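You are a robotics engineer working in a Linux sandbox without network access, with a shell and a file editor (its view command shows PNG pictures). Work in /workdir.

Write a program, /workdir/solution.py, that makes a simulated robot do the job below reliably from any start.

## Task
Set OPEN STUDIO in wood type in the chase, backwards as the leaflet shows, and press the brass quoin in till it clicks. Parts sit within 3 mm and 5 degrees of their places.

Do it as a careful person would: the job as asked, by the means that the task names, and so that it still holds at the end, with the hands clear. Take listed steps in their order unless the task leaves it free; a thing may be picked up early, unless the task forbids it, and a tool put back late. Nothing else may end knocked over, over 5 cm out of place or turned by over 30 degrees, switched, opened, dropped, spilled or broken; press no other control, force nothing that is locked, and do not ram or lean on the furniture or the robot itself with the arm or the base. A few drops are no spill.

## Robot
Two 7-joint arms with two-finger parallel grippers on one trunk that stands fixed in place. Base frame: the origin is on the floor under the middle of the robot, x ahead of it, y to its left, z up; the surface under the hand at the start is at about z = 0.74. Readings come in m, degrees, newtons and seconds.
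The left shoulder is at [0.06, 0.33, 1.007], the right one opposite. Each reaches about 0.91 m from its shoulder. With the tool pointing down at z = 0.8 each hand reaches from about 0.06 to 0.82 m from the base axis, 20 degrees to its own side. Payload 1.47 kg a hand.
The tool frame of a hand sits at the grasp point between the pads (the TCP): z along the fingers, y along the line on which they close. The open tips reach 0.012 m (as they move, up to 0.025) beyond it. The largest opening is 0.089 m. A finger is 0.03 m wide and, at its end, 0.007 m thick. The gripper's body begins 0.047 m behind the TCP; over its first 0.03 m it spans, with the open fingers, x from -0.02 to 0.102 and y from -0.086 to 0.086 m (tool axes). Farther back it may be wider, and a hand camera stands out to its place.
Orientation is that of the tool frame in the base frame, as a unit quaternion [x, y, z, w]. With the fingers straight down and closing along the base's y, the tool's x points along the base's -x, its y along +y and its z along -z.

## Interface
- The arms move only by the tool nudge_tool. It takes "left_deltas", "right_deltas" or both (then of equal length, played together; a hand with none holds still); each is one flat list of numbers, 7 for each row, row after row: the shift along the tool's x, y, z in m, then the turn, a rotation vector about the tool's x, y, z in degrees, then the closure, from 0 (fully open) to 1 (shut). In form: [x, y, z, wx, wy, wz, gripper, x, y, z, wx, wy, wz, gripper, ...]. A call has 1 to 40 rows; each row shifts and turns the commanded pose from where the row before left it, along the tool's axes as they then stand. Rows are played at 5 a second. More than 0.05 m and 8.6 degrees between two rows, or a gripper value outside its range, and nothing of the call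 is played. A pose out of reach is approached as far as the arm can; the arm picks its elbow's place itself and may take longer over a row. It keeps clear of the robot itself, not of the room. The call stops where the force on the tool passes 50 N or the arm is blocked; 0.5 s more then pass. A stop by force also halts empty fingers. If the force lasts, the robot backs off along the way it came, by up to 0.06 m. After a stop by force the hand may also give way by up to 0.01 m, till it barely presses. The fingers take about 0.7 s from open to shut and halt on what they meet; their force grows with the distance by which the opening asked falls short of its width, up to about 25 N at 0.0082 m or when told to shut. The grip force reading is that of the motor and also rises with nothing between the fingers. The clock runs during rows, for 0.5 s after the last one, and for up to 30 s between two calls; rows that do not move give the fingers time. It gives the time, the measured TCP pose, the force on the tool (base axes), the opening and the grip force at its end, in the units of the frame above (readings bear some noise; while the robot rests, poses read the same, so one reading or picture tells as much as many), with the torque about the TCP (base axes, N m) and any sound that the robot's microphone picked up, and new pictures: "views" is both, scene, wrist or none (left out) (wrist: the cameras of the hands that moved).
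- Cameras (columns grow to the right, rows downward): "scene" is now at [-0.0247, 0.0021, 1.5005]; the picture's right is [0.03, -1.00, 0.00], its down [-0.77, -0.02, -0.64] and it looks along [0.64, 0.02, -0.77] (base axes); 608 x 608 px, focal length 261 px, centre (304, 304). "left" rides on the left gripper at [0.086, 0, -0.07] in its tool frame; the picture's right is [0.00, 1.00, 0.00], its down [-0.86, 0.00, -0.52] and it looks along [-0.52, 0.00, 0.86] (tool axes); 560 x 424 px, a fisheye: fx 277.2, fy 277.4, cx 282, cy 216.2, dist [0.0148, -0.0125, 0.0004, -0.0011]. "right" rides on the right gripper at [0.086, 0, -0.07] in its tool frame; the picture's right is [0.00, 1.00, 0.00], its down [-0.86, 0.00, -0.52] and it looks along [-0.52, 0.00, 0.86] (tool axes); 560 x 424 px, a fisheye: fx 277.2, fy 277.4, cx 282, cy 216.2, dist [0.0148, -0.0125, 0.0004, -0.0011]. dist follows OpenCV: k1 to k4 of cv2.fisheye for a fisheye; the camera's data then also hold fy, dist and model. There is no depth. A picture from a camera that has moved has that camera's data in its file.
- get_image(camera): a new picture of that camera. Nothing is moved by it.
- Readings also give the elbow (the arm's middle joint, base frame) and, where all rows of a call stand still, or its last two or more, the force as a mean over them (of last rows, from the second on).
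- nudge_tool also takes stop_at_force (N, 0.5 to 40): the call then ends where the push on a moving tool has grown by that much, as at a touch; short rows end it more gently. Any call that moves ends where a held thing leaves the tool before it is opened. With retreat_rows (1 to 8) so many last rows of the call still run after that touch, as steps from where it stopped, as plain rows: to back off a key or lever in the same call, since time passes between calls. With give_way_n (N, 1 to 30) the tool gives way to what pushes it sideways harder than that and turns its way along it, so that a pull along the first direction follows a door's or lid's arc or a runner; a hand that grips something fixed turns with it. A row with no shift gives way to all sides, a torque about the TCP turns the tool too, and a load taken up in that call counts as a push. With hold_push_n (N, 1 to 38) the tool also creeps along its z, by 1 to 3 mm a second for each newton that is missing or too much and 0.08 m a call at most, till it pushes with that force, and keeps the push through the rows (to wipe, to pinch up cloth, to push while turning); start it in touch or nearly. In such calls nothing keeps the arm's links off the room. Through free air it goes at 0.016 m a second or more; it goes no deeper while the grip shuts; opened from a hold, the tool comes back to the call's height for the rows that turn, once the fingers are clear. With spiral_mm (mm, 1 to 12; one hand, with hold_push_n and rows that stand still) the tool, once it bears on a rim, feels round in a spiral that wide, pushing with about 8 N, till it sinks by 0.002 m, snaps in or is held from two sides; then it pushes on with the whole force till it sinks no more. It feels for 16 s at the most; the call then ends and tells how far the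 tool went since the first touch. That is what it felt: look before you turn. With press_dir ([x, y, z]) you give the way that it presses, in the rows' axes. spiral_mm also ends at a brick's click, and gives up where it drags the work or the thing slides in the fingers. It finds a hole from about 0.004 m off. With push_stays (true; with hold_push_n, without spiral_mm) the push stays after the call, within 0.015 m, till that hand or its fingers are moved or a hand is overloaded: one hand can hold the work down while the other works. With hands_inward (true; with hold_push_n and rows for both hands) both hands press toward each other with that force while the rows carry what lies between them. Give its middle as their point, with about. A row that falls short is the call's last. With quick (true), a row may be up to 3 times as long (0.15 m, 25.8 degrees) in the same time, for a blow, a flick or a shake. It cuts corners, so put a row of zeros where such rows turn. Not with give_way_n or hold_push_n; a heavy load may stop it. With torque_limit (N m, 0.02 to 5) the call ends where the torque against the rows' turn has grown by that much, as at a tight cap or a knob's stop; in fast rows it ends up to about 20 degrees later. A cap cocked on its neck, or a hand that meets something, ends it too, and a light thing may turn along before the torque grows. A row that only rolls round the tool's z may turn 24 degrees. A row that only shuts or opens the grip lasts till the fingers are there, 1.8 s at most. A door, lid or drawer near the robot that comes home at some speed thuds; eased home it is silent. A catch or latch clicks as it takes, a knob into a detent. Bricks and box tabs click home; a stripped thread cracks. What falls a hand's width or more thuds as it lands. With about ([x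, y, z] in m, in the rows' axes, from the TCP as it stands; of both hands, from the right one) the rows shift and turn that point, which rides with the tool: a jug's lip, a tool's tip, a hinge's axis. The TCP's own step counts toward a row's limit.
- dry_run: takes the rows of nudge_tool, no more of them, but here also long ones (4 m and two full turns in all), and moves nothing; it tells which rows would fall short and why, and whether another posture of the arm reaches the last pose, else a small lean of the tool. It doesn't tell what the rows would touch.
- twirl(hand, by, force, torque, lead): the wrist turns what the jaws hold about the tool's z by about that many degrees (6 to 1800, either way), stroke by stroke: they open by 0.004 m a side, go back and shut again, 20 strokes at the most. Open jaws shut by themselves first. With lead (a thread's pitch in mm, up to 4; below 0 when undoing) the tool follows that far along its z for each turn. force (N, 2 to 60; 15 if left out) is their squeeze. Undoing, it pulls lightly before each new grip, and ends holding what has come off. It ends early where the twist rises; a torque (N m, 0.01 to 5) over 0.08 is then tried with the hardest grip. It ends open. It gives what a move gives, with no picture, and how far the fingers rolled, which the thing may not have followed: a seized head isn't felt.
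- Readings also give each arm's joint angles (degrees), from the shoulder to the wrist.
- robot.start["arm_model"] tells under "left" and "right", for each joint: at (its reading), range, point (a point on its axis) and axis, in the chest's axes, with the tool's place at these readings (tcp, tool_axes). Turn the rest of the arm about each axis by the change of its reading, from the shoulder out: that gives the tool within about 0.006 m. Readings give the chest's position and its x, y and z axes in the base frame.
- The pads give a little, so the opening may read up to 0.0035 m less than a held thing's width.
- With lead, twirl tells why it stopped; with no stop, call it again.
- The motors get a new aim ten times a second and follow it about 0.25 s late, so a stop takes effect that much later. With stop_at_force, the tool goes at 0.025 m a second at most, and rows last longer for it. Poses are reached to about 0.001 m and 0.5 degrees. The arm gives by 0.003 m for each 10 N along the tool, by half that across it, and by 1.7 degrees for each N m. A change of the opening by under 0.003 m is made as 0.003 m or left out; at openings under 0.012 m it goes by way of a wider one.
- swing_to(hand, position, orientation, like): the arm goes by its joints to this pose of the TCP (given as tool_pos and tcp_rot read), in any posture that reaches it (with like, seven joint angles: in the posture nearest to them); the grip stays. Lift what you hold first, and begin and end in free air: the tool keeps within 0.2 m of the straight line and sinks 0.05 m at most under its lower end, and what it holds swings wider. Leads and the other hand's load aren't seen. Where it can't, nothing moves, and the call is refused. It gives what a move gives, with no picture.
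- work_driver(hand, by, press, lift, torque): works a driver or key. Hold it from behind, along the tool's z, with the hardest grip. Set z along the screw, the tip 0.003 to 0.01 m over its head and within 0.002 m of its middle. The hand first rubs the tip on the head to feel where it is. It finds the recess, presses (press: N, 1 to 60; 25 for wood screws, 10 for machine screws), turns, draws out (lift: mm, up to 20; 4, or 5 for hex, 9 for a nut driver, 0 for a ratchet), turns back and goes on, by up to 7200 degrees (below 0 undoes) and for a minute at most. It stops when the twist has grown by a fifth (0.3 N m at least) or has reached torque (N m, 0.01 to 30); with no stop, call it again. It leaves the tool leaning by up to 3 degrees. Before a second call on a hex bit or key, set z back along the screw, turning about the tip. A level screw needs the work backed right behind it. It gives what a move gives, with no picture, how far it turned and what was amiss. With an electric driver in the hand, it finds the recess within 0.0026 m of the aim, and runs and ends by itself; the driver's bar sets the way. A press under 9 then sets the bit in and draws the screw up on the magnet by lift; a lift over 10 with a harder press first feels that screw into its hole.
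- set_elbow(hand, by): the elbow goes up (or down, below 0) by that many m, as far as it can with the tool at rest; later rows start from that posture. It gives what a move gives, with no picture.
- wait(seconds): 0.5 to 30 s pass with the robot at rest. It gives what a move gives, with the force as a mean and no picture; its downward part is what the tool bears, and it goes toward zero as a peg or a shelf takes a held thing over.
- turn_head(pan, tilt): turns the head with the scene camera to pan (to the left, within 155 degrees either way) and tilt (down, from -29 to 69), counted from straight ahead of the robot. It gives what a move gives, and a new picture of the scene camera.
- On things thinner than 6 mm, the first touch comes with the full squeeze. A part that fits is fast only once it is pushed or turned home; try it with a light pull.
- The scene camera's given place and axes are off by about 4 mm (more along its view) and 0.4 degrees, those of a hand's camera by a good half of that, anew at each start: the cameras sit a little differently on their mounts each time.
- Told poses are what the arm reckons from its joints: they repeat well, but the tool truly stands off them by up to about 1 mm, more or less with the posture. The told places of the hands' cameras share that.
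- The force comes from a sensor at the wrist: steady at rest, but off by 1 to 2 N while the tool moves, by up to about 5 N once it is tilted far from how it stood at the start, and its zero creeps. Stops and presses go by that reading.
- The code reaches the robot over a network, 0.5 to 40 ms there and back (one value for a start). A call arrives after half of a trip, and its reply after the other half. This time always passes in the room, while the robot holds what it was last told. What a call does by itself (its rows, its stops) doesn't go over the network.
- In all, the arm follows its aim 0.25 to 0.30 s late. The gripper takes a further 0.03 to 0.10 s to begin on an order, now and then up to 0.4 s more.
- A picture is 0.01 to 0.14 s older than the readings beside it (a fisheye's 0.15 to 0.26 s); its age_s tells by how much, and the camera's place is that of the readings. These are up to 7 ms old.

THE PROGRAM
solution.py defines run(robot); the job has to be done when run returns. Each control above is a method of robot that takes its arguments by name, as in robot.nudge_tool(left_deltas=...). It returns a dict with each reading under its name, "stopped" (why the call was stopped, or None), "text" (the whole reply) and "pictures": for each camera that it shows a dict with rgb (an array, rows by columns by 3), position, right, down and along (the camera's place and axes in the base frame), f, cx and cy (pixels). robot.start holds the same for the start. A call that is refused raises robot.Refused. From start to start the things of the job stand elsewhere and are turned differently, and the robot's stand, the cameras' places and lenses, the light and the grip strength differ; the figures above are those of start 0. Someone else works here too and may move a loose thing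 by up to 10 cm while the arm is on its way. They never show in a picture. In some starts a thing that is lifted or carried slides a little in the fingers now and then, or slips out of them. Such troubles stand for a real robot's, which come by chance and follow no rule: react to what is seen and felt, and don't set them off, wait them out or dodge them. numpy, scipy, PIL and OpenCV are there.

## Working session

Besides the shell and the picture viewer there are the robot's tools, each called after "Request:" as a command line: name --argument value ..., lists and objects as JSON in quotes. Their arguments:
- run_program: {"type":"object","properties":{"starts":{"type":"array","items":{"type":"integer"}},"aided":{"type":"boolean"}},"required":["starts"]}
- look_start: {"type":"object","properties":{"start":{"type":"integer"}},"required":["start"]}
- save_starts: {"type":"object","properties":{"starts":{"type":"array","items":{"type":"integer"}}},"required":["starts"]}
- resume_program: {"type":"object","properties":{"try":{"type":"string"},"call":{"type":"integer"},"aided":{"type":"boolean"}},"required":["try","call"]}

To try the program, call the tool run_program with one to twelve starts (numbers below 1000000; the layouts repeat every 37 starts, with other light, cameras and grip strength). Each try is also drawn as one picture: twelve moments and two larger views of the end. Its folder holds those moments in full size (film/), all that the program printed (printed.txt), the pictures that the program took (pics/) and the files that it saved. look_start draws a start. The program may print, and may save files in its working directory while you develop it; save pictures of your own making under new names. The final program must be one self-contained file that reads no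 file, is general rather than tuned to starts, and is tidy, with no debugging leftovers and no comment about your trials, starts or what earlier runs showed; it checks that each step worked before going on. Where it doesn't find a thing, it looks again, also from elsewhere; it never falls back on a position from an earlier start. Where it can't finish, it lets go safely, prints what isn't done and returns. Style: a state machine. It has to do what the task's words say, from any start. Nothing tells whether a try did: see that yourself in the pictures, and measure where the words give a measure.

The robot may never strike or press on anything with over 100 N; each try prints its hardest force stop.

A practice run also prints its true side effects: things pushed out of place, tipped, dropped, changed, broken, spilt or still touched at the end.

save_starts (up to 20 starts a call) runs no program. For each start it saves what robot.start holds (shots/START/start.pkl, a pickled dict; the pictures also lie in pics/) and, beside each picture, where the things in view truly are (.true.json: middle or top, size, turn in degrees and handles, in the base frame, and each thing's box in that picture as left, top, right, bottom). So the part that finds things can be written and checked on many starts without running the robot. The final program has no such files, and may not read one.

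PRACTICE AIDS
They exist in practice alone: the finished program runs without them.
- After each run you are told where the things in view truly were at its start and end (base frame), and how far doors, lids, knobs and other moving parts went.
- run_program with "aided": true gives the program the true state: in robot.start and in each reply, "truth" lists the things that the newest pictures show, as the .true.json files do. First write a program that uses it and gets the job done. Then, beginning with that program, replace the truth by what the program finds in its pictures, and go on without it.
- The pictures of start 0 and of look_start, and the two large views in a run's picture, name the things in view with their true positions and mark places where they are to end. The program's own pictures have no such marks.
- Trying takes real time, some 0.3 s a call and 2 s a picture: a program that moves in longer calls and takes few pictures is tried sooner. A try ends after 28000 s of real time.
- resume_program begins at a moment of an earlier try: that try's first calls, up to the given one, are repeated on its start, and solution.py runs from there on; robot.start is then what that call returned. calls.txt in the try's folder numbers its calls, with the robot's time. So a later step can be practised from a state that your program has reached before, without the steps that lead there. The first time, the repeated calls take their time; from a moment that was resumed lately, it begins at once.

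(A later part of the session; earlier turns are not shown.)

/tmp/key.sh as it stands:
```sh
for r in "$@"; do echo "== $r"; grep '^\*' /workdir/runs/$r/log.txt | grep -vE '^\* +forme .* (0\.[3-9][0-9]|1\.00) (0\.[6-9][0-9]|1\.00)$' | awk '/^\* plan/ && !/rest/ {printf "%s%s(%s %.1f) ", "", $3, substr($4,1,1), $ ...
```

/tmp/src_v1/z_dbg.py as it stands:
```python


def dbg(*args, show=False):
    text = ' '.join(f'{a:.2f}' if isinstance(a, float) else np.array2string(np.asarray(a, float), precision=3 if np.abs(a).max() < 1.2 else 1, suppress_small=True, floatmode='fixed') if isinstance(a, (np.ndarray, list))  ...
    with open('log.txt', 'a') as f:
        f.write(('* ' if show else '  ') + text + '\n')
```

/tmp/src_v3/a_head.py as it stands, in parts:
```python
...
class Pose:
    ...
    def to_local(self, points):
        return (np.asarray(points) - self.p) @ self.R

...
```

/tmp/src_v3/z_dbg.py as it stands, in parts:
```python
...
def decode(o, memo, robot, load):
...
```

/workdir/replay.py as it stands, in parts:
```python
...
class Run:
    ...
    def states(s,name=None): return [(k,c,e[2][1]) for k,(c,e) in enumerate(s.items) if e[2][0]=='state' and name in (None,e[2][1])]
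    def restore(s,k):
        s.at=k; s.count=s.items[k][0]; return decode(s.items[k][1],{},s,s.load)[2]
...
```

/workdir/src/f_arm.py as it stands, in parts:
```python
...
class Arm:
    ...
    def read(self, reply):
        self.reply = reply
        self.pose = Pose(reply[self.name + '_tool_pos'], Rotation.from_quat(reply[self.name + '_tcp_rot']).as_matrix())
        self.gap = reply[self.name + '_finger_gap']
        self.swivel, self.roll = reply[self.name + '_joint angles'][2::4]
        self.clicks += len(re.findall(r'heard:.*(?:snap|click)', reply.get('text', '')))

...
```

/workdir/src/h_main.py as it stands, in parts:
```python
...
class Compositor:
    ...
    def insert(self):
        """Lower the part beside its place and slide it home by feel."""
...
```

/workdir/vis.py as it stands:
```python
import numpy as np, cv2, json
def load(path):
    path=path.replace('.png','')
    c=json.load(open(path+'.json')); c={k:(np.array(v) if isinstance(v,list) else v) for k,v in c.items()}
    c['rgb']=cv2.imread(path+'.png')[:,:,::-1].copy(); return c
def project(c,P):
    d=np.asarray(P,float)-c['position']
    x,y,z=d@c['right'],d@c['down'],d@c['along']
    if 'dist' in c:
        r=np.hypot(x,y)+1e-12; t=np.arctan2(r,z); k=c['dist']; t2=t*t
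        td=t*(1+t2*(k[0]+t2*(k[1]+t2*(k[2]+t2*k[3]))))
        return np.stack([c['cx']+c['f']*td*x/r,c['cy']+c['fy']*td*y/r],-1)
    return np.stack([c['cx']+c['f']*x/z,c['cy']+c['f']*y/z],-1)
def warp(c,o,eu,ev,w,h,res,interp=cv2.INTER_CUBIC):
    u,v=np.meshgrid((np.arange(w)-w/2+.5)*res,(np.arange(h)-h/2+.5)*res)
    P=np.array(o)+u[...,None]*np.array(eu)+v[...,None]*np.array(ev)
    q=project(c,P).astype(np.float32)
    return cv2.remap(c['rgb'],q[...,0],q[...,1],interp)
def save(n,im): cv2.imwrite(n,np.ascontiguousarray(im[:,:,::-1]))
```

Request:
run_program --starts '[1,7,10,11,12,13,14,15]'

```text
start 1: the program ran to its end; ended at 860 s after 328 calls; force stops 0; side effects: none; picture: runs/012_start1/film.png
truly, at the start (base frame, m): wooden spacer middle [0.657, 0.075, 0.761], turned 95.0 degrees; letter o type middle [0.412, 0.026, 0.752], turned -60.0 degrees; letter p type middle [0.427, 0.335, 0.752], turned -168.0 degrees; letter e type middle [0.411, -0.129, 0.752], turned 72.0 degrees; letter n type middle [0.556, 0.479, 0.764], turned 130.0 degrees; wooden spacer middle [0.429, -0.301, 0.75], turned 164.0 degrees; furniture stick middle [0.672, 0.223, 0.761], turned -77.0 degrees; letter s type middle [0.477, 0.451, 0.764], turned -157.0 degrees; letter t type middle [0.586, -0.097, 0.764], turned -125.0 degrees; letter u type middle [0.457, -0.21, 0.764], turned 107.0 degrees; letter d type middle [0.704, 0.352, 0.764], turned -35.0 degrees; letter i type middle [0.397, -0.051, 0.752], turned -163.0 degrees; letter o type middle [0.494, 0.234, 0.764], turned -166.0 degrees; furniture stick middle [0.634, -0.279, 0.761], turned 111.0 degrees; spring quoin middle [0.704, -0.121, 0.763], turned -139.0 degrees; iron chase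 middle [0.54, 0.08, 0.759], turned -90.0 degrees
truly, at the end (base frame, m): wooden spacer middle [0.587, 0.011, 0.765], turned -90.0 degrees; letter o type middle [0.531, 0.143, 0.768], turned 90.0 degrees; letter p type middle [0.587, 0.066, 0.768], turned -90.0 degrees; letter e type middle [0.587, 0.093, 0.768], turned -90.0 degrees; letter n type middle [0.587, 0.121, 0.768], turned -90.0 degrees; wooden spacer middle [0.587, 0.148, 0.765], turned 90.0 degrees; furniture stick middle [0.559, 0.08, 0.765], turned 90.0 degrees; letter s type middle [0.531, 0.014, 0.768], turned -90.0 degrees; letter t type middle [0.531, 0.04, 0.768], turned -90.0 degrees; letter u type middle [0.531, 0.068, 0.768], turned -90.0 degrees; letter d type middle [0.531, 0.098, 0.768], turned -90.0 degrees; letter i type middle [0.531, 0.12, 0.768], turned -90.0 degrees; letter o type middle [0.587, 0.037, 0.768], turned 90.0 degrees; furniture stick middle [0.503, 0.081, 0.765], turned -90.0 degrees; spring quoin middle [0.484, 0.08, 0.767], turned 90.0 degrees; watercolour block middle [0.48, -0.45, 0.748], turned -105.0 degrees
The forme is set and the quoin has clicked.

start 7: the program ran to its end; ended at 919 s after 342 calls; force stops 0; side effects: none; picture: runs/012_start7/film.png
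truly, at the start (base frame, m): wooden spacer middle [0.413, 0.125, 0.749], turned -155.0 degrees; letter o type middle [0.4, -0.459, 0.752], turned -169.0 degrees; letter p type middle [0.407, 0.052, 0.752], turned -105.0 degrees; letter e type middle [0.461, -0.428, 0.764], turned 6.0 degrees; letter n type middle [0.434, 0.249, 0.752], turned -12.0 degrees; wooden spacer middle [0.584, -0.488, 0.761], turned 69.0 degrees; furniture stick middle [0.581, 0.215, 0.761], turned -46.0 degrees; letter s type middle [0.555, 0.066, 0.764], turned 102.0 degrees; letter t type middle [0.4, -0.133, 0.752], turned -115.0 degrees; letter u type middle [0.673, -0.071, 0.764], turned -80.0 degrees; letter d type middle [0.672, -0.225, 0.764], turned 78.0 degrees; letter i type middle [0.488, -0.486, 0.764], turned 66.0 degrees; letter o type middle [0.654, 0.018, 0.764], turned 11.0 degrees; furniture stick middle [0.681, -0.397, 0.761], turned 170.0 degrees; spring quoin middle [0.557, -0.412, 0.763], turned 139.0 degrees; iron chase middle [0.54, -0.12, 0.759], turned -90.0 degrees
truly, at the end (base frame, m): wooden spacer middle [0.586, -0.189, 0.765], turned -90.0 degrees; letter o type middle [0.586, -0.163, 0.768], turned -90.0 degrees; letter p type middle [0.586, -0.134, 0.768], turned -90.0 degrees; letter e type middle [0.587, -0.107, 0.768], turned -90.0 degrees; letter n type middle [0.587, -0.079, 0.768], turned -90.0 degrees; wooden spacer middle [0.587, -0.052, 0.765], turned -90.0 degrees; furniture stick middle [0.559, -0.119, 0.765], turned 90.0 degrees; letter s type middle [0.53, -0.186, 0.768], turned 90.0 degrees; letter t type middle [0.53, -0.16, 0.768], turned -90.0 degrees; letter u type middle [0.53, -0.132, 0.768], turned -90.0 degrees; letter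 d type middle [0.531, -0.102, 0.768], turned -90.0 degrees; letter i type middle [0.531, -0.08, 0.768], turned 90.0 degrees; letter o type middle [0.531, -0.057, 0.768], turned 90.0 degrees; furniture stick middle [0.502, -0.12, 0.765], turned -90.0 degrees; spring quoin middle [0.484, -0.12, 0.767], turned -90.0 degrees; watercolour block middle [0.48, -0.65, 0.748], turned -105.0 degrees
The forme is set and the quoin has clicked.

start 10: the program ran to its end; ended at 772 s after 303 calls; force stops 0; side effects: none; picture: runs/012_start10/film.png
truly, at the start (base frame, m): wooden spacer middle [0.473, 0.345, 0.761], turned -101.0 degrees; letter o type middle [0.389, -0.176, 0.752], turned -36.0 degrees; letter p type middle [0.48, 0.163, 0.764], turned -30.0 degrees; letter e type middle [0.702, -0.104, 0.764], turned -55.0 degrees; letter n type middle [0.421, 0.133, 0.752], turned 175.0 degrees; wooden spacer middle [0.415, -0.044, 0.749], turned 71.0 degrees; furniture stick middle [0.616, 0.233, 0.761], turned 30.0 degrees; letter s type middle [0.427, 0.298, 0.752], turned 128.0 degrees; letter t type middle [0.691, 0.003, 0.764], turned -86.0 degrees; letter u type middle [0.658, -0.288, 0.764], turned -21.0 degrees; letter d type middle [0.413, 0.009, 0.752], turned -12.0 degrees; letter i type middle [0.492, -0.175, 0.764], turned -47.0 degrees; letter o type middle [0.717, 0.062, 0.764], turned -93.0 degrees; furniture stick middle [0.553, -0.377, 0.761], turned -17.0 degrees; spring quoin middle [0.397, -0.108, 0.751], turned 2.0 degrees; iron chase middle [0.54, -0.02, 0.759], turned -90.0 degrees
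truly, at the end (base frame, m): wooden spacer middle [0.586, -0.089, 0.765], turned 90.0 degrees; letter o type middle [0.586, -0.063, 0.768], turned 90.0 degrees; letter p type middle [0.586, -0.034, 0.768], turned -90.0 degrees; letter e type middle [0.586, -0.007, 0.768], turned -90.0 degrees; letter n type middle [0.586, 0.021, 0.768], turned 90.0 degrees; wooden spacer middle [0.586, 0.048, 0.765], turned -90.0 degrees; furniture stick middle [0.502, -0.019, 0.765], turned -90.0 degrees; letter s type middle [0.53, -0.086, 0.768], turned -90.0 degrees; letter t type middle [0.53, -0.06, 0.768], turned -90.0 degrees; letter u type middle [0.53, -0.032, 0.768], turned -90.0 degrees; letter d type middle [0.53, -0.002, 0.768], turned -90.0 degrees; letter i type middle [0.53, 0.02, 0.768], turned 90.0 degrees; letter o type middle [0.53, 0.042, 0.768], turned 90.0 degrees; furniture stick middle [0.558, -0.019, 0.765], turned 90.0 degrees; spring quoin middle [0.484, -0.02, 0.767], turned -90.0 degrees; watercolour block middle [0.48, -0.55, 0.748], turned -105.0 degrees
The forme is set and the quoin has clicked.

start 11: the program ran to its end; ended at 803 s after 314 calls; force stops 0; side effects: none; picture: runs/012_start11/film.png
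truly, at the start (base frame, m): wooden spacer middle [0.625, 0.208, 0.761], turned -108.0 degrees; letter o type middle [0.787, -0.402, 0.764], turned -106.0 degrees; letter p type middle [0.765, 0.037, 0.764], turned -80.0 degrees; letter e type middle [0.542, -0.534, 0.764], turned 46.0 degrees; letter n type middle [0.452, -0.072, 0.752], turned -171.0 degrees; wooden spacer middle [0.475, -0.336, 0.749], turned 97.0 degrees; furniture stick middle [0.707, 0.158, 0.761], turned 83.0 degrees; letter s type middle [0.538, 0.178, 0.764], turned -133.0 degrees; letter t type middle [0.477, -0.388, 0.752], turned 104.0 degrees; letter u type middle [0.472, -0.545, 0.752], turned -55.0 degrees; letter d type middle [0.487, 0.015, 0.758], turned -17.0 degrees; letter i type middle [0.668, -0.519, 0.764], turned 166.0 degrees; letter o type middle [0.727, -0.045, 0.764], turned -176.0 degrees; furniture stick middle [0.597, -0.42, 0.761], turned -11.0 degrees; spring quoin middle [0.706, -0.32, 0.763], turned -37.0 degrees; iron chase middle [0.59, -0.17, 0.759], turned -90.0 degrees
truly, at the end (base frame, m): wooden spacer middle [0.636, -0.239, 0.765], turned 90.0 degrees; letter o type middle [0.58, -0.107, 0.768], turned -90.0 degrees; letter p type middle [0.636, -0.184, 0.768], turned -90.0 degrees; letter e type middle [0.636, -0.157, 0.768], turned -90.0 degrees; letter n type middle [0.636, -0.128, 0.768], turned 90.0 degrees; wooden spacer middle [0.636, -0.102, 0.765], turned -90.0 degrees; furniture stick middle [0.552, -0.17, 0.765], turned -90.0 degrees; letter s type middle [0.58, -0.236, 0.768], turned 90.0 degrees; letter t type middle [0.58, -0.21, 0.768], turned -90.0 degrees; letter u type middle [0.58, -0.182, 0.768], turned -90.0 degrees; letter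 d type middle [0.58, -0.152, 0.768], turned -90.0 degrees; letter i type middle [0.58, -0.13, 0.768], turned -90.0 degrees; letter o type middle [0.636, -0.213, 0.768], turned 90.0 degrees; furniture stick middle [0.608, -0.169, 0.765], turned -90.0 degrees; spring quoin middle [0.534, -0.17, 0.767], turned -91.0 degrees; watercolour block middle [0.53, -0.7, 0.748], turned -105.0 degrees
The forme is set and the quoin has clicked.

start 12: the program ran to its end; ended at 1723 s after 542 calls; force stops 0; side effects: none; picture: runs/012_start12/film.png
truly, at the start (base frame, m): wooden spacer middle [0.554, 0.086, 0.761], turned 73.0 degrees; letter o type middle [0.428, -0.286, 0.752], turned -178.0 degrees; letter p type middle [0.585, 0.222, 0.764], turned 92.0 degrees; letter e type middle [0.601, -0.529, 0.764], turned -49.0 degrees; letter n type middle [0.386, 0.02, 0.752], turned -12.0 degrees; wooden spacer middle [0.642, -0.403, 0.761], turned -117.0 degrees; furniture stick middle [0.408, 0.108, 0.756], turned -28.0 degrees; letter s type middle [0.478, 0.225, 0.764], turned 11.0 degrees; letter t type middle [0.41, -0.087, 0.752], turned 118.0 degrees; letter u type middle [0.732, -0.324, 0.764], turned -41.0 degrees; letter d type middle [0.713, 0.118, 0.764], turned 162.0 degrees; letter i type middle [0.58, -0.317, 0.764], turned -3.0 degrees; letter o type middle [0.434, 0.03, 0.757], turned -11.0 degrees; furniture stick middle [0.724, -0.196, 0.761], turned 77.0 degrees; spring quoin middle [0.415, -0.369, 0.751], turned -3.0 degrees; iron chase middle [0.54, -0.17, 0.759], turned -90.0 degrees
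truly, at the end (base frame, m): wooden spacer middle [0.586, -0.101, 0.765], turned -90.0 degrees; letter o type middle [0.586, -0.212, 0.768], turned -90.0 degrees; letter p type middle [0.586, -0.182, 0.768], turned -90.0 degrees; letter e type middle [0.586, -0.156, 0.768], turned -90.0 degrees; letter n type middle [0.586, -0.127, 0.768], turned 90.0 degrees; wooden spacer middle [0.586, -0.239, 0.765], turned 90.0 degrees; furniture stick middle [0.557, -0.17, 0.765], turned -89.0 degrees; letter s type middle [0.53, -0.236, 0.768], turned -89.0 degrees; letter t type middle [0.545, 0.011, 0.764], turned -91.0 degrees; letter u type middle [0.526, -0.181, 0.768], turned -90.0 degrees; letter d type middle [0.526, -0.152, 0.768], turned -90.0 degrees; letter i type middle [0.58, -0.317, 0.764], turned -3.0 degrees; letter o type middle [0.434, 0.03, 0.757], turned -11.0 degrees; furniture stick middle [0.724, -0.196, 0.761], turned 77.0 degrees; spring quoin middle [0.415, -0.369, 0.751], turned -3.0 degrees; watercolour block middle [0.48, -0.7, 0.748], turned -105.0 degrees
Not done: the T could not be set.

start 13: the program ran to its end; ended at 767 s after 309 calls; force stops 0; side effects: none; picture: runs/012_start13/film.png
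truly, at the start (base frame, m): wooden spacer middle [0.661, 0.305, 0.761], turned -97.0 degrees; letter o type middle [0.565, -0.373, 0.764], turned 92.0 degrees; letter p type middle [0.625, 0.236, 0.764], turned -78.0 degrees; letter e type middle [0.393, -0.083, 0.752], turned -162.0 degrees; letter n type middle [0.706, 0.217, 0.764], turned -39.0 degrees; wooden spacer middle [0.709, -0.315, 0.761], turned -135.0 degrees; furniture stick middle [0.72, -0.035, 0.761], turned -94.0 degrees; letter s type middle [0.393, 0.177, 0.752], turned 82.0 degrees; letter t type middle [0.518, -0.265, 0.764], turned 161.0 degrees; letter u type middle [0.702, -0.21, 0.764], turned -159.0 degrees; letter d type middle [0.438, 0.332, 0.759], turned -64.0 degrees; letter i type middle [0.567, -0.185, 0.764], turned 144.0 degrees; letter o type middle [0.401, 0.035, 0.752], turned 100.0 degrees; furniture stick middle [0.64, -0.24, 0.761], turned -89.0 degrees; spring quoin middle [0.558, 0.137, 0.763], turned 57.0 degrees; iron chase middle [0.54, -0.02, 0.759], turned -90.0 degrees
truly, at the end (base frame, m): wooden spacer middle [0.587, 0.048, 0.765], turned 90.0 degrees; letter o type middle [0.531, 0.043, 0.768], turned 90.0 degrees; letter p type middle [0.587, -0.034, 0.768], turned -90.0 degrees; letter e type middle [0.587, -0.007, 0.768], turned -90.0 degrees; letter n type middle [0.587, 0.021, 0.768], turned -90.0 degrees; wooden spacer middle [0.587, -0.089, 0.765], turned -90.0 degrees; furniture stick middle [0.503, -0.02, 0.765], turned 90.0 degrees; letter s type middle [0.531, -0.086, 0.768], turned 90.0 degrees; letter t type middle [0.531, -0.06, 0.768], turned -90.0 degrees; letter u type middle [0.531, -0.032, 0.768], turned -90.0 degrees; letter d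 type middle [0.531, -0.002, 0.768], turned -90.0 degrees; letter i type middle [0.531, 0.02, 0.768], turned 90.0 degrees; letter o type middle [0.587, -0.063, 0.768], turned -90.0 degrees; furniture stick middle [0.559, -0.019, 0.765], turned 90.0 degrees; spring quoin middle [0.484, -0.02, 0.767], turned -90.0 degrees; watercolour block middle [0.48, -0.55, 0.748], turned -105.0 degrees
The forme is set and the quoin has clicked.

start 14: the program ran to its end; ended at 784 s after 290 calls; force stops 0; side effects: none; picture: runs/012_start14/film.png
truly, at the start (base frame, m): wooden spacer middle [0.655, 0.121, 0.761], turned 29.0 degrees; letter o type middle [0.442, -0.366, 0.76], turned -122.0 degrees; letter p type middle [0.555, 0.134, 0.764], turned 154.0 degrees; letter e type middle [0.675, -0.329, 0.764], turned -10.0 degrees; letter n type middle [0.544, 0.277, 0.764], turned 131.0 degrees; wooden spacer middle [0.622, -0.471, 0.761], turned -178.0 degrees; furniture stick middle [0.643, 0.235, 0.761], turned 112.0 degrees; letter s type middle [0.432, 0.256, 0.753], turned -16.0 degrees; letter t type middle [0.534, -0.325, 0.764], turned 1.0 degrees; letter u type middle [0.679, -0.04, 0.764], turned 20.0 degrees; letter d type middle [0.731, 0.044, 0.764], turned 70.0 degrees; letter i type middle [0.458, -0.293, 0.764], turned -6.0 degrees; letter o type middle [0.397, -0.067, 0.752], turned 177.0 degrees; furniture stick middle [0.449, -0.459, 0.76], turned -177.0 degrees; spring quoin middle [0.734, -0.225, 0.763], turned -113.0 degrees; iron chase middle [0.54, -0.12, 0.759], turned -90.0 degrees
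truly, at the end (base frame, m): wooden spacer middle [0.586, -0.052, 0.765], turned -90.0 degrees; letter o type middle [0.441, -0.366, 0.759], turned -122.0 degrees; letter p type middle [0.586, -0.134, 0.768], turned -90.0 degrees; letter e type middle [0.586, -0.107, 0.768], turned -90.0 degrees; letter n type middle [0.586, -0.079, 0.768], turned -90.0 degrees; wooden spacer middle [0.586, -0.189, 0.765], turned -90.0 degrees; furniture stick middle [0.558, -0.119, 0.765], turned -90.0 degrees; letter s type middle [0.525, -0.186, 0.768], turned 90.0 degrees; letter t type middle [0.525, -0.16, 0.768], turned -90.0 degrees; letter u type middle [0.526, -0.132, 0.768], turned -90.0 degrees; letter d type middle [0.529, -0.102, 0.768], turned -90.0 degrees; letter i type middle [0.389, -0.262, 0.747], turned -12.0 degrees; letter o type middle [0.586, -0.163, 0.768], turned -90.0 degrees; furniture stick middle [0.448, -0.459, 0.76], turned -177.0 degrees; spring quoin middle [0.734, -0.225, 0.763], turned -113.0 degrees; watercolour block middle [0.48, -0.65, 0.748], turned -105.0 degrees
Not done: the E is not right and is shut in.

start 15: the program ran to its end; ended at 919 s after 334 calls; force stops 0; side effects: none; picture: runs/012_start15/film.png
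truly, at the start (base frame, m): wooden spacer middle [0.563, 0.277, 0.761], turned 17.0 degrees; letter o type middle [0.7, -0.268, 0.764], turned -4.0 degrees; letter p type middle [0.405, -0.009, 0.752], turned 15.0 degrees; letter e type middle [0.549, -0.37, 0.764], turned 153.0 degrees; letter n type middle [0.412, 0.095, 0.752], turned -178.0 degrees; wooden spacer middle [0.674, -0.19, 0.761], turned -145.0 degrees; furniture stick middle [0.689, 0.117, 0.761], turned -168.0 degrees; letter s type middle [0.711, 0.048, 0.764], turned -2.0 degrees; letter t type middle [0.727, -0.347, 0.764], turned -167.0 degrees; letter u type middle [0.443, -0.331, 0.76], turned -68.0 degrees; letter d type middle [0.621, 0.048, 0.764], turned -38.0 degrees; letter i type middle [0.443, -0.506, 0.759], turned -121.0 degrees; letter o type middle [0.408, 0.196, 0.752], turned 170.0 degrees; furniture stick middle [0.573, -0.493, 0.761], turned 27.0 degrees; spring quoin middle [0.418, -0.174, 0.751], turned -132.0 degrees; watercolour block middle [0.48, -0.65, 0.748], turned -105.0 degrees
truly, at the end (base frame, m): wooden spacer middle [0.586, -0.052, 0.765], turned -90.0 degrees; letter o type middle [0.53, -0.057, 0.768], turned -90.0 degrees; letter p type middle [0.586, -0.134, 0.768], turned -90.0 degrees; letter e type middle [0.586, -0.107, 0.768], turned -90.0 degrees; letter n type middle [0.586, -0.078, 0.768], turned -90.0 degrees; wooden spacer middle [0.586, -0.189, 0.765], turned 90.0 degrees; furniture stick middle [0.502, -0.121, 0.765], turned 90.0 degrees; letter s type middle [0.53, -0.186, 0.768], turned -90.0 degrees; letter t type middle [0.53, -0.16, 0.768], turned -90.0 degrees; letter u type middle [0.53, -0.132, 0.768], turned -90.0 degrees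; letter d type middle [0.53, -0.102, 0.768], turned -90.0 degrees; letter i type middle [0.53, -0.08, 0.768], turned -90.0 degrees; letter o type middle [0.586, -0.163, 0.768], turned 90.0 degrees; furniture stick middle [0.558, -0.119, 0.765], turned -90.0 degrees; spring quoin middle [0.484, -0.12, 0.767], turned 90.0 degrees; watercolour block middle [0.48, -0.65, 0.748], turned -105.0 degrees
The forme is set and the quoin has clicked.
```

```bash
cd /workdir; sh /tmp/key.sh 012_start12 012_start14 | cut -c1-200 | head -150
```

```text
== 012_start12
* chase [ 0.539 -0.170  0.756] found T P E N O/25 I O S D U spacer spacer stick stick/7 quoin
spacer(r 0.1) O(r 0.1) P(l 1.4) E(r 0.1) N(r 0.1) spacer(r 1.5) stick(r 2.4) S(r 0.7) T(r 0.2) U(r 0.3) 
* in hand [0.170 0.123 0.012] [-0.2  1.3 -0.1] 0.25 0.62 chase True [-0.238 -0.435] -90.11
* plan D left 5.92 [0.712 0.119 0.764] tool [71.5  0.0 -0.0] tip [ 0.0  0.0 -4.5] rest
D(l 0.1) 
* drop inf
D(r 3.9) 
*   forme N [-2.5 -1.0] -0.69 0.12 0.55
*   forme stick [0.830 0.962] -1.45 0.75 0.42
* around 4 O/25 I stick quoin spacer/84 stick/4
* plan S right 11.40 [ 0.527 -0.237  0.768] tool [-90.4   0.0  -0.0] tip [12.0  0.0 -0.0] rest
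stick(r 9.5) 
* lower False [0.6 1.8 6.0]
* blocked
* lower False [1.0 0.3 6.7]
* blocked
* lower False [ 0.5 -0.1  6.3]
* blocked
* plan T right 9.55 [ 0.527 -0.210  0.768] tool [-90.5   0.0  -0.0] tip [ 4.0  0.0 -7.5] rest
* met something [ 0.5 -0.2 -6.7]
* plan T right 9.83 [ 0.527 -0.210  0.768] tool [89.5  0.0 -0.0] tip [ 4.0  0.0 -6.0] rest
* met something [-0.3 -0.4 -5.1]
* plan T left 10.85 [ 0.527 -0.211  0.768] tool [-90.4  15.0   0.0] tip [ 8.0  0.0 -4.5] rest
* plan U left 10.91 [ 0.527 -0.182  0.768] tool [-90.4   7.5  -0.0] tip [ 4.0  0.0 -6.0] rest
* plan U left 11.22 [ 0.527 -0.180  0.768] tool [-89.9  -0.0  -0.0] tip [ 4.0  0.0 -7.5] rest
* met something [-0.8  1.3 -7.4]
* plan U left 11.22 [ 0.527 -0.181  0.768] tool [90.5  0.0  0.0] tip [ 4.0  0.0 -7.5] rest
* met something [-0.3 -1.1 -7.3]
stick(r 2.2) 
* lower False [ 0.1 -0.1  7.9]
* blocked
stick(r 2.2) 
* lower False [-0.1  0.4  7.7]
* blocked
stick(r 2.2) 
* lower False [-0.6  0.0  8.1]
* blocked
stick(r 2.2) 
* lower False [-0.2 -0.0 10.6]
S(r 0.1) 
* plan T right 25.04 [0.544 0.011 0.764] tool [-90.0  -0.0   0.0] tip [ 0.0  0.0 -4.5] rest
* plan T right 25.04 [0.545 0.010 0.764] tool [-90.2  -0.0   0.0] tip [ 0.0  0.0 -4.5] rest
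* plan T right 25.04 [0.545 0.010 0.764] tool [-89.8  -0.0   0.0] tip [ 0.0  0.0 -4.5] rest
* plan T right 25.04 [0.544 0.011 0.764] tool [-90.2  -0.0   0.0] tip [ 0.0  0.0 -4.5] rest
* plan T right 25.04 [0.545 0.010 0.764] tool [-89.9  -0.0   0.0] tip [ 0.0  0.0 -4.5] rest
* plan T right 25.04 [0.545 0.011 0.764] tool [-90.4  -0.0   0.0] tip [ 0.0  0.0 -4.5] rest
* plan T right 25.04 [0.544 0.011 0.764] tool [-90.2  -0.0   0.0] tip [ 0.0  0.0 -4.5] rest
* plan T right 25.04 [0.544 0.012 0.764] tool [-90.3  -0.0   0.0] tip [ 0.0  0.0 -4.5] rest
* plan T right 25.04 [0.544 0.011 0.764] tool [-90.3  -0.0   0.0] tip [ 0.0  0.0 -4.5] rest
* plan T right 25.04 [0.545 0.011 0.764] tool [-89.8  -0.0   0.0] tip [ 0.0  0.0 -4.5] rest
* plan T right 25.04 [0.545 0.011 0.764] tool [-90.8  -0.0   0.0] tip [ 0.0  0.0 -4.5] rest
* plan T right 25.04 [0.545 0.011 0.764] tool [-90.2  -0.0   0.0] tip [ 0.0  0.0 -4.5] rest
* plan T right 25.04 [0.545 0.010 0.764] tool [-90.0  -0.0   0.0] tip [ 0.0  0.0 -4.5] rest
* plan T right 25.04 [0.544 0.010 0.764] tool [-90.4   0.0   0.0] tip [ 0.0  0.0 -4.5] rest
* plan T right 25.04 [0.545 0.011 0.764] tool [-90.1  -0.0   0.0] tip [ 0.0  0.0 -4.5] rest
* plan T right 25.04 [0.544 0.011 0.764] tool [-90.0  -0.0   0.0] tip [ 0.0  0.0 -4.5] rest
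* plan T right 25.04 [0.545 0.012 0.764] tool [-90.6  -0.0   0.0] tip [ 0.0  0.0 -4.5] rest
* plan T right 25.04 [0.545 0.011 0.764] tool [-89.9   0.0   0.0] tip [ 0.0  0.0 -4.5] rest
* plan T right 25.04 [0.545 0.011 0.764] tool [-89.8  -0.0   0.0] tip [ 0.0  0.0 -4.5] rest

== 012_start14
* chase [ 0.540 -0.120  0.756] found S/90 O P N O/20 I E U T D stick/8 spacer stick spacer quoin
spacer(r 0.2) O(r 0.1) P(r 0.6) E(r 0.1) 
* met something [  0.7  -0.1 -15.6]
E(r 0.1) 
* not there
* around 4 S/90 N O/20 I U T D stick/8 stick spacer quoin E
E(r 0.1) N(l 0.1) spacer(l 1.5) stick(l 2.4) 
* plan S left 9.34 [0.435 0.255 0.753] tool [170.4  30.0   0.0] tip [-4.0  0.0 -4.5] rest
* not in reach right [169.9 -60.0   0.0] [-170.1   20.0    0.0]
* plan S right 8.71 [0.432 0.256 0.753] tool [-10.1  30.0  -0.0] tip [-2.0  0.0  1.5] rest
S(r 0.1) T(r 0.1) U(r 0.6) 
* plan D left 7.46 [0.731 0.044 0.763] tool [159.7 -30.0  -0.0] tip [ 0.0  2.0 -0.0] rest
D(l 0.1) I(r 0.3) 
* lost stopped in row 4 (right hand): the held thing left the tool; the commanded pose is now the measured one 0.00
*   forme E [-0.705 -0.266] -0.12 0.18 0.64
* around 4 O/20 stick/8 quoin I/90
* chase [ 0.540 -0.120  0.756] found O/20 I/90 stick/8 quoin
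```

```bash
cd /workdir; sh /tmp/key.sh 012_start1 012_start7 012_start10 012_start11 012_start13 012_start15 | cut -c1-220
```

```text
== 012_start1
* chase [0.540 0.080 0.755] found N P O E S I T U O D spacer/90 stick stick spacer quoin
spacer(l 2.8) O(l 0.1) P(l 0.7) E(l 0.1) N(l 0.1) 
* lower False [-0.1  0.0  1.5]
* plan spacer left 10.63 [ 0.428 -0.302  0.749] tool [-23.6  15.0  -0.0] tip [2.0 0.0 5.0] rest
spacer(l 1.5) stick(l 2.2) S(l 0.1) T(r 0.1) U(r 0.1) D(l 0.1) I(l 0.3) O(l 0.5) stick(r 2.2) quoin(r 2.2) 
*   forme quoin [ 0.563 -1.135] -2.98 0.56 0.35
*   forme quoin [-0.1 -2.2] -0.23 0.24 0.49
* around 4 N/90 I/108 O/180 quoin
* take over quoin
* touch [ 0.542 -0.024  0.828] [89.9 -0.0  0.0]
* heard: snap
* push 22 [ 1.3  0.4 -0.5] [-7.8 -8.2 21.7] 1

== 012_start7
* chase [ 0.539 -0.120  0.756] found O E T N S I P O D U spacer spacer stick stick quoin
spacer(r 0.1) 
* in hand [-0.7  0.0 -3.1] [ 0.0 -2.2 -0.2] 0.86 0.83 chase True [-0.282  0.869] -90.04
*   forme spacer [2.8 0.3] -0.26 0.73 0.50
O(r 0.1) P(r 0.1) E(r 0.1) N(l 0.2) spacer(r 1.5) stick(r 2.2) 
* lost stopped in row 1 (right hand): the held thing left the tool; the commanded pose is now the measured one 0.00
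* around 4 T S I O D U stick quoin stick
stick(l 2.4) S(r 0.1) 
*   forme spacer [ -0.3 -11.1] 1.45 0.96 0.41
*   forme stick [0.6 3.4] 1.47 0.86 0.42
*   forme spacer [ -0.2 -10.5] -0.43 0.97 0.39
*   forme stick [-0.501  0.094] 0.14 0.73 0.36
* around 4 T I O D U quoin stick spacer stick
* take over spacer
* take over stick
T(r 0.1) U(r 0.2) D(r 0.1) I(r 0.3) 
* lost stopped in row 6 (right hand): the held thing left the tool; the commanded pose is now the measured one 0.03
* around 4 O quoin stick I/90
* plan I right 9.64 [ 0.478 -0.434  0.759] tool [41.9 15.0  0.0] tip [0.0 0.0 3.0] rest
* around 4 O quoin stick I
I(r 0.3) O(r 0.6) stick(r 2.2) quoin(r 1.4) 
*   forme quoin [ 0.5 -1.5] 1.14 0.78 0.45
*   forme quoin [-0.3 -2.1] 0.58 0.31 0.52
* around 4 
* touch [0.687 0.676 0.688] [90.0 -0.0  0.0]
* heard: snap
* push 22 [ 1.187  0.776 -0.612] [-6.1 -3.5 20.4] 1

== 012_start10
* chase [ 0.539 -0.020  0.755] found S D N O P I U T O E stick spacer spacer stick quoin
spacer(l 0.2) O(l 0.1) 
* lower False [ 1.2  0.1 17.0]
* blocked
P(l 0.1) E(r 0.5) N(r 0.1) spacer(r 1.5) stick(r 2.2) S(l 2.1) T(l 1.3) U(r 0.1) D(r 0.1) I(r 0.3) O(l 1.6) stick(l 2.2) quoin(l 1.4) 
* touch [ 0.7 -0.1  1.6] [90.1 -0.0  0.0]
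* heard: snap
* push 22 [ 0.775 -0.538  0.249] [-6.1  7.1 21.6] 1

== 012_start11
* chase [ 0.590 -0.170  0.756] found I T U N E D/35 S O O P spacer spacer stick stick quoin
spacer(r 2.2) O(r 1.1) P(l 3.9) E(r 0.1) N(r 0.1) 
* plan spacer right 6.80 [ 0.474 -0.337  0.749] tool [-173.5   -0.0    0.0] tip [ 0.0  0.0 -4.0] rest
spacer(r 1.5) stick(r 2.2) S(r 0.6) T(r 2.4) U(r 1.3) D(r 1.8) I(r 0.3) 
* plan O right 7.69 [ 0.786 -0.401  0.763] tool [164.9 -30.0  -0.0] tip [0.0 6.0 0.0] rest
O(r 0.5) stick(l 3.4) quoin(r 1.4) 
* touch [0.892 0.313 1.121] [90.1 -0.0  0.0]
* heard: snap
* push 22 [ 1.092  0.513 -0.079] [-10.8  -3.1  21.7] 1

== 012_start13
* chase [ 0.539 -0.021  0.755] found O E O T S D/17 I P U N stick spacer spacer stick quoin
spacer(r 0.2) O(r 0.1) P(l 0.1) 
* lower False [0.015 0.369 0.729]
E(l 0.1) N(l 0.2) 
*   forme N [-1.4 -1.0] -0.16 0.28 0.72
spacer(l 1.5) stick(r 2.2) S(r 0.1) T(r 0.1) U(r 1.7) D(l 1.0) 
* lower False [-0.157 -0.399  0.540]
I(r 0.3) O(r 0.5) stick(r 5.0) quoin(l 1.4) 
*   forme quoin [-0.5 -1.8] 0.40 0.79 0.57
* touch [ 1.0 -0.5  2.0] [89.8 -0.0  0.0]
* heard: snap
* push 22 [ 1.3 -1.2  1.0] [-5.2  7.1 21.8] 1

== 012_start15
* chase [ 0.539 -0.120  0.756] found N P U/21 I/25 E O D O T S stick spacer spacer stick quoin
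spacer(r 0.1) O(r 0.1) P(r 0.1) E(r 0.1) N(r 0.1) spacer(l 1.5) stick(r 2.2) S(l 0.8) 
*   forme stick [-0.301 -0.367] -1.30 0.81 0.45
* around 4 U/21 I/25 D O T stick O quoin
T(r 0.9) U(r 1.3) D(l 0.1) I(r 1.4) 
* in hand [-4.1 -0.1 -2.2] [ 0.8 -4.2  0.4] 0.57 0.62 chase True [-0.014 -0.596] -89.74
*   forme I [-2.2 -0.7] 0.40 0.08 0.73
* around 4 O stick O quoin
O(r 0.5) stick(l 2.3) quoin(l 1.4) 
* in hand [-10.0  -0.2  -0.1] [  0.0 -18.3   0.2] 0.95 0.69 chase True [-0.060  0.231] -90.27
quoin(l 1.4) 
* in hand [ 9.3  0.1 -0.8] [ 0.4 22.3  0.0] 0.72 0.57 chase True [-0.045  0.002] -89.78
quoin(r 1.4) 
* in hand [-4.1  0.0 -0.0] [ 0.217 -0.120 -0.322] 0.89 0.67 chase True [-0.316 -0.788] -90.02
*   forme quoin [ 0.3 -2.0] -0.09 0.79 0.55
* touch [-0.252 -0.338  1.120] [90.0 -0.0  0.0]
* heard: snap
* push 22 [ 0.448 -0.038 -0.480] [-7.3 -3.7 20.7] 1
```

```bash
cd /workdir; awk '/plan S right 0/{p=1} p' runs/012_start14/log.txt | grep -v "forme \(spacer\|O\|P\|N\)\|follow\|seen\|at pick\|gap" | cut -c1-170 | head -90
```

```text
* plan S right 0.13 [0.367 0.151 0.751] tool [149.8   0.0  -0.0] tip [-6.0  0.0 -6.0] 
  approach 171 63s
  grip 172 63s
  carry 175 63s
  in hand [ 0.107 -0.057  0.046] [ 0.109 -0.637 -0.080] 0.53 0.69 chase True [-1.6  0.7] -90.10
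  insert 176 64s
  drop 0.80
  lower True [-0.516 -0.106  0.878]
  slide False [0.283 0.201 0.778] [-0.2  1.4 -0.3]
  push 182 64s
  lower True [-0.263  0.138 -0.734]
  slide True [-0.5 -6.7 -0.8] [-1.4  0.4  0.0]
  slide True [-0.6 -6.7 -0.8] [-1.6  0.4 -0.1]
  check 188 64s
  chase True [ 540.9 -119.0] -90.09
    forme E [-0.644  0.033] -0.02 0.42 0.69
    forme stick [-0.006 -0.601] 0.11 0.82 0.80
*   forme S [-0.073 -0.449] 0.03 0.58 0.85
  choose 189 65s
  plan_pick 189 65s
* plan T right 0.06 [ 0.534 -0.325  0.763] tool [-179.0   -0.0   -0.0] tip [-4.0  0.0 -6.0] 
  approach 191 66s
  grip 192 67s
  carry 195 67s
  in hand [ 0.247 -0.037  0.032] [ 0.090 -0.205 -0.093] 0.53 0.74 chase True [ 0.266 -0.208] -90.08
  insert 196 67s
  drop 0.80
  lower True [-0.379 -0.008 -0.189]
  slide False [ 0.021 -0.003  0.211] [-0.5  1.5 -0.2]
  push 202 67s
  lower True [ 0.384 -0.301  0.020]
  slide True [ -0.1 -19.5  -0.1] [-0.500  0.100 -0.300]
  slide True [ -0.4 -17.4   0.1] [-0.500  0.000 -0.200]
  slide True [-0.0 -6.1  0.7] [-1.000  0.300  0.400]
  slide True [-0.0 -6.1  0.7] [-1.000  0.200  0.200]
  check 210 67s
  chase True [ 541.0 -119.6] -90.13
    forme E [-1.4  0.0] 0.14 0.42 0.74
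    forme stick [-0.235 -0.562] -0.48 0.90 0.75
    forme S [ 0.2 -6.3] 0.07 0.66 0.80
*   forme T [-0.733 -0.693] 0.34 0.60 0.83
  choose 211 69s
  plan_pick 211 69s
* plan U right 0.57 [ 0.679 -0.040  0.763] tool [-159.6   -7.5   -0.0] tip [-4.0  0.0 -6.0] 
  approach 212 70s
  grip 213 71s
  carry 216 71s
  in hand [0.025 0.014 0.058] [ 0.168 -0.507 -0.119] 0.43 0.73 chase True [-0.150 -0.298] -90.07
  insert 217 71s
  drop 0.80
  lower True [0.022 0.117 0.487]
  slide False [-0.378 -0.179  0.587] [-0.6  1.5 -0.2]
  push 223 71s
  lower True [ 0.639  0.558 -0.441]
  slide True [ 0.4 -4.8 -0.4] [-1.2  0.3 -0.2]
  check 228 71s
  chase True [ 541.1 -119.8] -90.04
    forme E [-1.073 -0.165] 0.17 0.48 0.66
    forme stick [-0.483 -0.100] 0.05 0.91 0.75
    forme S [ 0.2 -6.4] 0.12 0.64 0.84
    forme T [-0.199 -0.854] -1.25 0.52 0.54
*   forme U [-0.763 -0.364] 0.01 0.61 0.80
  choose 229 73s
  plan_pick 229 73s
* plan D left 7.46 [0.731 0.044 0.763] tool [159.7 -30.0  -0.0] tip [ 0.0  2.0 -0.0] rest
  approach 231 77s
  grip 232 77s
  lay_down 235 77s
  laid [-0.532  0.805 -0.599]
  choose 239 78s
  plan_pick 239 78s
* plan D left 0.09 [0.634 0.091 0.763] tool [-110.0    0.0    0.0] tip [-4.0  0.0 -6.0] 
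  approach 240 78s
  grip 241 79s
  carry 244 79s
  in hand [ 0.066 -0.094  0.048] [-0.065 -0.323 -0.046] 0.50 0.69 chase True [ 0.635 -1.087] -90.69
  insert 245 79s
  drop 0.80
  lower True [-0.135  0.324 -0.388]
  slide False [-0.336  0.458 -0.388] [ 0.1  1.3 -0.6]
  push 251 79s
  lower True [ 0.541  0.016 -0.298]
  slide True [  0.3 -10.3   0.4] [ 0.000  0.000 -0.100]
  slide True [ 0.7 -4.0  0.4] [-0.700 -0.300  0.000]
  check 257 79s
  chase True [ 540.5 -120.5] -90.18
    forme E [-1.089 -0.102] -0.06 0.55 0.74
    forme stick [-0.497  0.427] 0.50 0.96 0.72
    forme S [ 0.2 -6.4] 0.12 0.64 0.84
    forme T [ 0.1 -5.8] -0.38 0.75 0.75
```

```bash
cd /workdir; awk '/plan T right 0/{p=1} p' runs/012_start12/log.txt | grep -v "forme \(O\|P\)\|follow\|seen\|at pick\|gap" | cut -c1-170 | head -100
```

```text
* plan T right 0.24 [ 0.410 -0.087  0.752] tool [-62.0   0.0  -0.0] tip [-4.0  0.0 -1.5] 
  approach 169 55s
  grip 170 55s
  carry 173 55s
  in hand [ 0.231 -0.036  0.009] [ 0.143  0.889 -0.247] 0.51 0.74 chase True [-0.318 -0.292] -90.12
  insert 174 55s
  drop 0.80
  lower True [ 0.225  0.167 -0.394]
  slide True [-0.074 -0.125 -0.594] [ 0.2  1.4 -0.7]
  push 179 55s
  lower True [ 0.077  0.197 -0.335]
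  slide True [-0.7 -1.7 -0.2] [-0.600  0.000 -0.500]
  check 184 55s
  chase True [ 541.0 -170.9] -90.19
    forme spacer [-0.554 -1.067] -0.86 0.98 0.82
    forme E [-1.3 -0.8] 0.49 0.38 0.61
    forme N [-1.062 -0.924] -0.51 0.23 0.70
    forme spacer [-0.8 -1.4] -0.64 0.99 0.68
    forme stick [1.095 0.624] -1.12 0.81 0.80
    forme S [ 0.1 -2.0] 0.74 0.63 0.82
*   forme T [-0.696 -0.889] 0.03 0.59 0.86
  choose 185 57s
  plan_pick 185 57s
* plan U right 0.32 [ 0.731 -0.324  0.764] tool [-41.9   0.0   0.0] tip [-6.0  0.0 -6.0] 
  approach 186 58s
  grip 187 58s
  carry 190 58s
* in hand [0.170 0.123 0.012] [-0.2  1.3 -0.1] 0.25 0.62 chase True [-0.238 -0.435] -90.11
  insert 191 59s
  drop 0.80
  lower True [ 1.193  0.488 -0.213]
  slide True [-0.507  0.291 -0.413] [ 0.3  1.3 -0.5]
  push 196 59s
  lower True [-0.297 -0.345  0.110]
  slide True [-0.2 -4.5 -0.2] [-0.900  0.200 -0.700]
  check 201 59s
  chase True [ 541.0 -169.5] -90.15
    forme spacer [-0.608 -0.670] 0.28 0.96 0.92
    forme E [-1.4 -0.3] 0.00 0.45 0.61
    forme N [-1.4 -0.1] -0.37 0.44 0.73
    forme spacer [-1.9 -0.4] 0.02 0.99 0.69
    forme stick [1.096 1.135] -1.34 0.81 0.84
    forme S [ 0.3 -3.2] -0.06 0.46 0.85
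    forme T [ 0.4 -3.4] -0.02 0.53 0.72
*   forme U [-0.065 -0.518] -0.18 0.51 0.76
  choose 202 61s
  plan_pick 202 61s
* plan D left 5.92 [0.712 0.119 0.764] tool [71.5  0.0 -0.0] tip [ 0.0  0.0 -4.5] rest
  approach 204 65s
  grip 205 65s
  lay_down 208 65s
  laid [-0.150 -0.296 -0.500]
  choose 212 66s
  plan_pick 212 66s
* plan D left 0.09 [0.635 0.131 0.764] tool [170.3  -0.0  -0.0] tip [-4.0  0.0 -6.0] 
  approach 213 66s
  grip 214 67s
  carry 217 67s
  in hand [ 0.897 -0.014  0.062] [ 0.021  0.778 -0.130] 0.36 0.58 chase True [ 0.180 -0.191] -89.94
  insert 218 67s
* drop inf
  set_aside 218 67s
  lay_down 218 69s
  laid [ 0.034  0.102 -0.882]
  choose 222 69s
  plan_pick 222 69s
* plan D right 3.92 [0.545 0.041 0.764] tool [-9.8 30.0 -0.0] tip [-8.0  0.0  3.0] 
  approach 224 76s
  grip 225 77s
  carry 228 77s
  in hand [-0.218  0.003 -0.041] [0.220 0.334 0.150] 0.29 0.62 chase True [ 1.3 -0.2] -90.36
  insert 229 77s
  drop 0.80
  lower True [-0.222  0.057  0.267]
  slide False [ 0.281 -0.321  0.067] [ 0.0  2.4 -0.4]
  push 235 77s
  lower True [-0.728  0.540  0.525]
  slide True [-0.987 -0.086  0.227] [-1.2 -0.6 -0.5]
  check 240 77s
  chase True [ 540.9 -171.8] -90.39
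    forme spacer [-0.608 -0.670] 0.28 0.96 0.92
    forme E [-2.8 -0.9] 0.19 0.27 0.57
*   forme N [-2.5 -1.0] -0.69 0.12 0.55
    forme spacer [-1.9 -1.7] 0.26 0.99 0.68
    forme stick [1.097 1.095] -1.62 0.97 0.70
    forme S [ 0.3 -3.2] -0.06 0.46 0.85
    forme T [-0.8 -4.1] -0.34 0.51 0.70
    forme U [-0.9 -3.7] -0.15 0.48 0.80
*   forme D [-0.867 -0.765] 0.48 0.32 0.62
  look_around 241 80s
    forme spacer [-0.394 -0.764] 0.09 0.92 0.70
    forme E [-2.3 -0.7] -0.10 0.43 0.59
    forme N [-2.3 -0.6] -0.47 0.40 0.64
    forme spacer [-2.0 -0.7] 0.07 0.95 0.57
*   forme stick [0.830 0.962] -1.45 0.75 0.42
    forme S [-0.1 -4.2] -0.18 0.43 0.72
    forme T [-0.4 -4.1] -0.35 0.48 0.64
    forme U [-0.4 -3.6] -0.19 0.37 0.69
    forme D [-0.629 -0.847] -0.23 0.28 0.64
* around 4 O/25 I stick quoin spacer/84 stick/4
```

```bash
cd /workdir; for r in 010_start0 010_start5 010_start8 010_start9 011_start3 011_start6 012_start1 012_start7 012_start10 012_start11 012_start12 012_start13 012_start14 012_start15; do echo -n "$r: "; python3 - $r <<'EOF'
import re,sys
L=open(f'/workdir/runs/{sys.argv[1]}/log.txt').read().split('\n')
m={}
for l in L:
    g=re.match(r'. +forme (\w+) \[ *([-\d.]+) +([-\d.]+)\]',l)
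    if g and g[1] in 'STUDIEPN': m[g[1]]=min(m.get(g[1],0),float(g[3]))
print(' '.join(f'{k}{v:.1f}' for k,v in m.items()))
EOF
done; cat > /tmp/cmd2.py <<'EOF'
import sys; sys.path.insert(0,'/workdir')
from replay import *
n=sys.argv[1]; lo,hi=map(int,sys.argv[2:4])
R=Run(n); state=''; C=R.restore([k for k,c,nm in R.states() if c<=lo][-1]); ch=C.bench.chase
for c,e in R.items:
    if e[2][0]=='state': state=e[2][1]
    if e[2][0]=='call' and e[2][1]=='nudge_tool' and lo<=c<=hi:
        _,name,kw,r=decode(e,{},R,lambda n:None); a='left' if 'left_deltas' in kw else 'right'
        print(c,state,a[0],len(kw[a+'_deltas'])//7,ch.to_local(r[a+'_tool_pos'])*1000,'gap %.1f'%(r[a+'_finger_gap']*1000),'F',np.array(r[a+'_contact_force'])@ch.R,'t %.1f'%r['time'],'STOP' if r['stopped'] else '')
EOF
python3 /tmp/cmd2.py 012_start14 195 211
```

```text
010_start0: P-1.9 E-2.7 N-0.9 S-4.9 T-5.6 U-4.9 D-2.6 I-1.6
010_start5: P-2.9 E-0.7 N-0.8 S-6.2 T-6.6 U-8.6 D-2.5 I-1.4
010_start8: P-0.9 E-0.8 N-0.3 S-5.4 T-5.0 U-4.4 D-2.0 I-9.5
010_start9: P-0.5 E-0.9 N-2.1 S-4.8 T-5.6 U-5.1 D-2.5 I-0.6
011_start3: P-0.3 E-0.1 N-2.3 S-4.7 T-5.4 U-1.0 D-0.9 I-0.6
011_start6: P-2.3 E-1.4 N-0.7 S-6.3 T-5.3 U-5.2 D-2.1 I-1.0
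012_start1: P-2.3 E-0.2 N-0.1 S-5.4 T-5.9 U-5.6 D-10.5 I-1.8
012_start7: P-0.9 E-0.9 N-1.0 S-6.5 T-6.5 U-5.3 D-2.2 I-0.7
012_start10: P-2.4 E-3.2 N-2.9 S-3.6 T-4.0 U-3.9 D-1.4 I-1.2
012_start11: P-0.5 E-1.7 N-0.6 S-7.5 T-5.0 U-4.6 D-1.9 I-1.6
012_start12: P-0.9 E-0.9 N-4.6 S-4.2 T-4.1 U-3.7 D-0.8
012_start13: P-2.1 E-1.6 N-1.0 S-4.4 T-4.7 U-4.9 D-4.1 I-0.7
012_start14: P-1.7 E-0.3 N-0.8 S-6.4 T-5.8 U-4.6 D-1.5
012_start15: P-2.2 E-1.2 N-4.1 S-3.9 T-4.1 U-3.6 D-1.3 I-1.4
195 grip r 4 [205.28 -10.76  65.4 ] gap 42.1 F [-0.2 -0.3 -0.3] t 524.0 
196 carry r 16 [ 33.6  -25.73  57.09] gap 42.1 F [-0.1 -0.5 -0.2] t 527.7 
197 insert r 13 [ 32.61 -26.23  29.59] gap 42.1 F [ 0.  -0.4 -0.2] t 531.1 
198 insert r 9 [ 36.01 -26.23  30.09] gap 42.1 F [-2.5 -0.5 -0.4] t 533.5 
199 insert r 1 [ 36.01 -26.23  29.99] gap 42.1 F [-1.5 -0.5 -0.2] t 534.2 
200 insert r 1 [ 36.21 -26.73  29.69] gap 46.5 F [ 0.2 -2.1 -0.4] t 535.2 
201 insert r 1 [ 34.41 -26.53  30.89] gap 46.7 F [ 0.7 -2.1  0.1] t 536.0 
202 insert r 5 [ 34.3  -26.93  89.29] gap 46.7 F [-0.1 -0.5 -0.4] t 537.5 
203 push r 4 [ 40.26 -62.52  65.19] gap 0.0 F [-0.1 -0.4 -0.2] t 538.9 
204 push r 1 [ 40.46 -62.32  64.19] gap 0.0 F [-0.1 -0.5 -0.1] t 539.7 
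205 push r 9 [ 40.97 -63.62  36.59] gap 0.0 F [-0.2 -0.4 -0.1] t 542.1 
206 push r 30 [ 40.46 -57.22  36.49] gap 0.0 F [-0.1 -0.5 -0.3] t 544.0 STOP
207 push r 25 [ 40.15 -55.12  36.69] gap 0.0 F [ 0.  -0.5 -0.2] t 545.3 STOP
208 push r 23 [ 40.53 -43.82  37.29] gap 0.0 F [-0.3 -1.   0.4] t 548.3 STOP
209 push r 14 [ 40.53 -43.82  37.29] gap 0.0 F [-0.2 -1.   0.2] t 549.7 STOP
210 push r 2 [ 40.44 -46.02  35.99] gap 0.0 F [-0.2 -0.4 -0.2] t 550.7 
211 check r 10 [ -4.37 -46.09 109.19] gap 0.0 F [-0.1 -0.4 -0.2] t 553.3 
```

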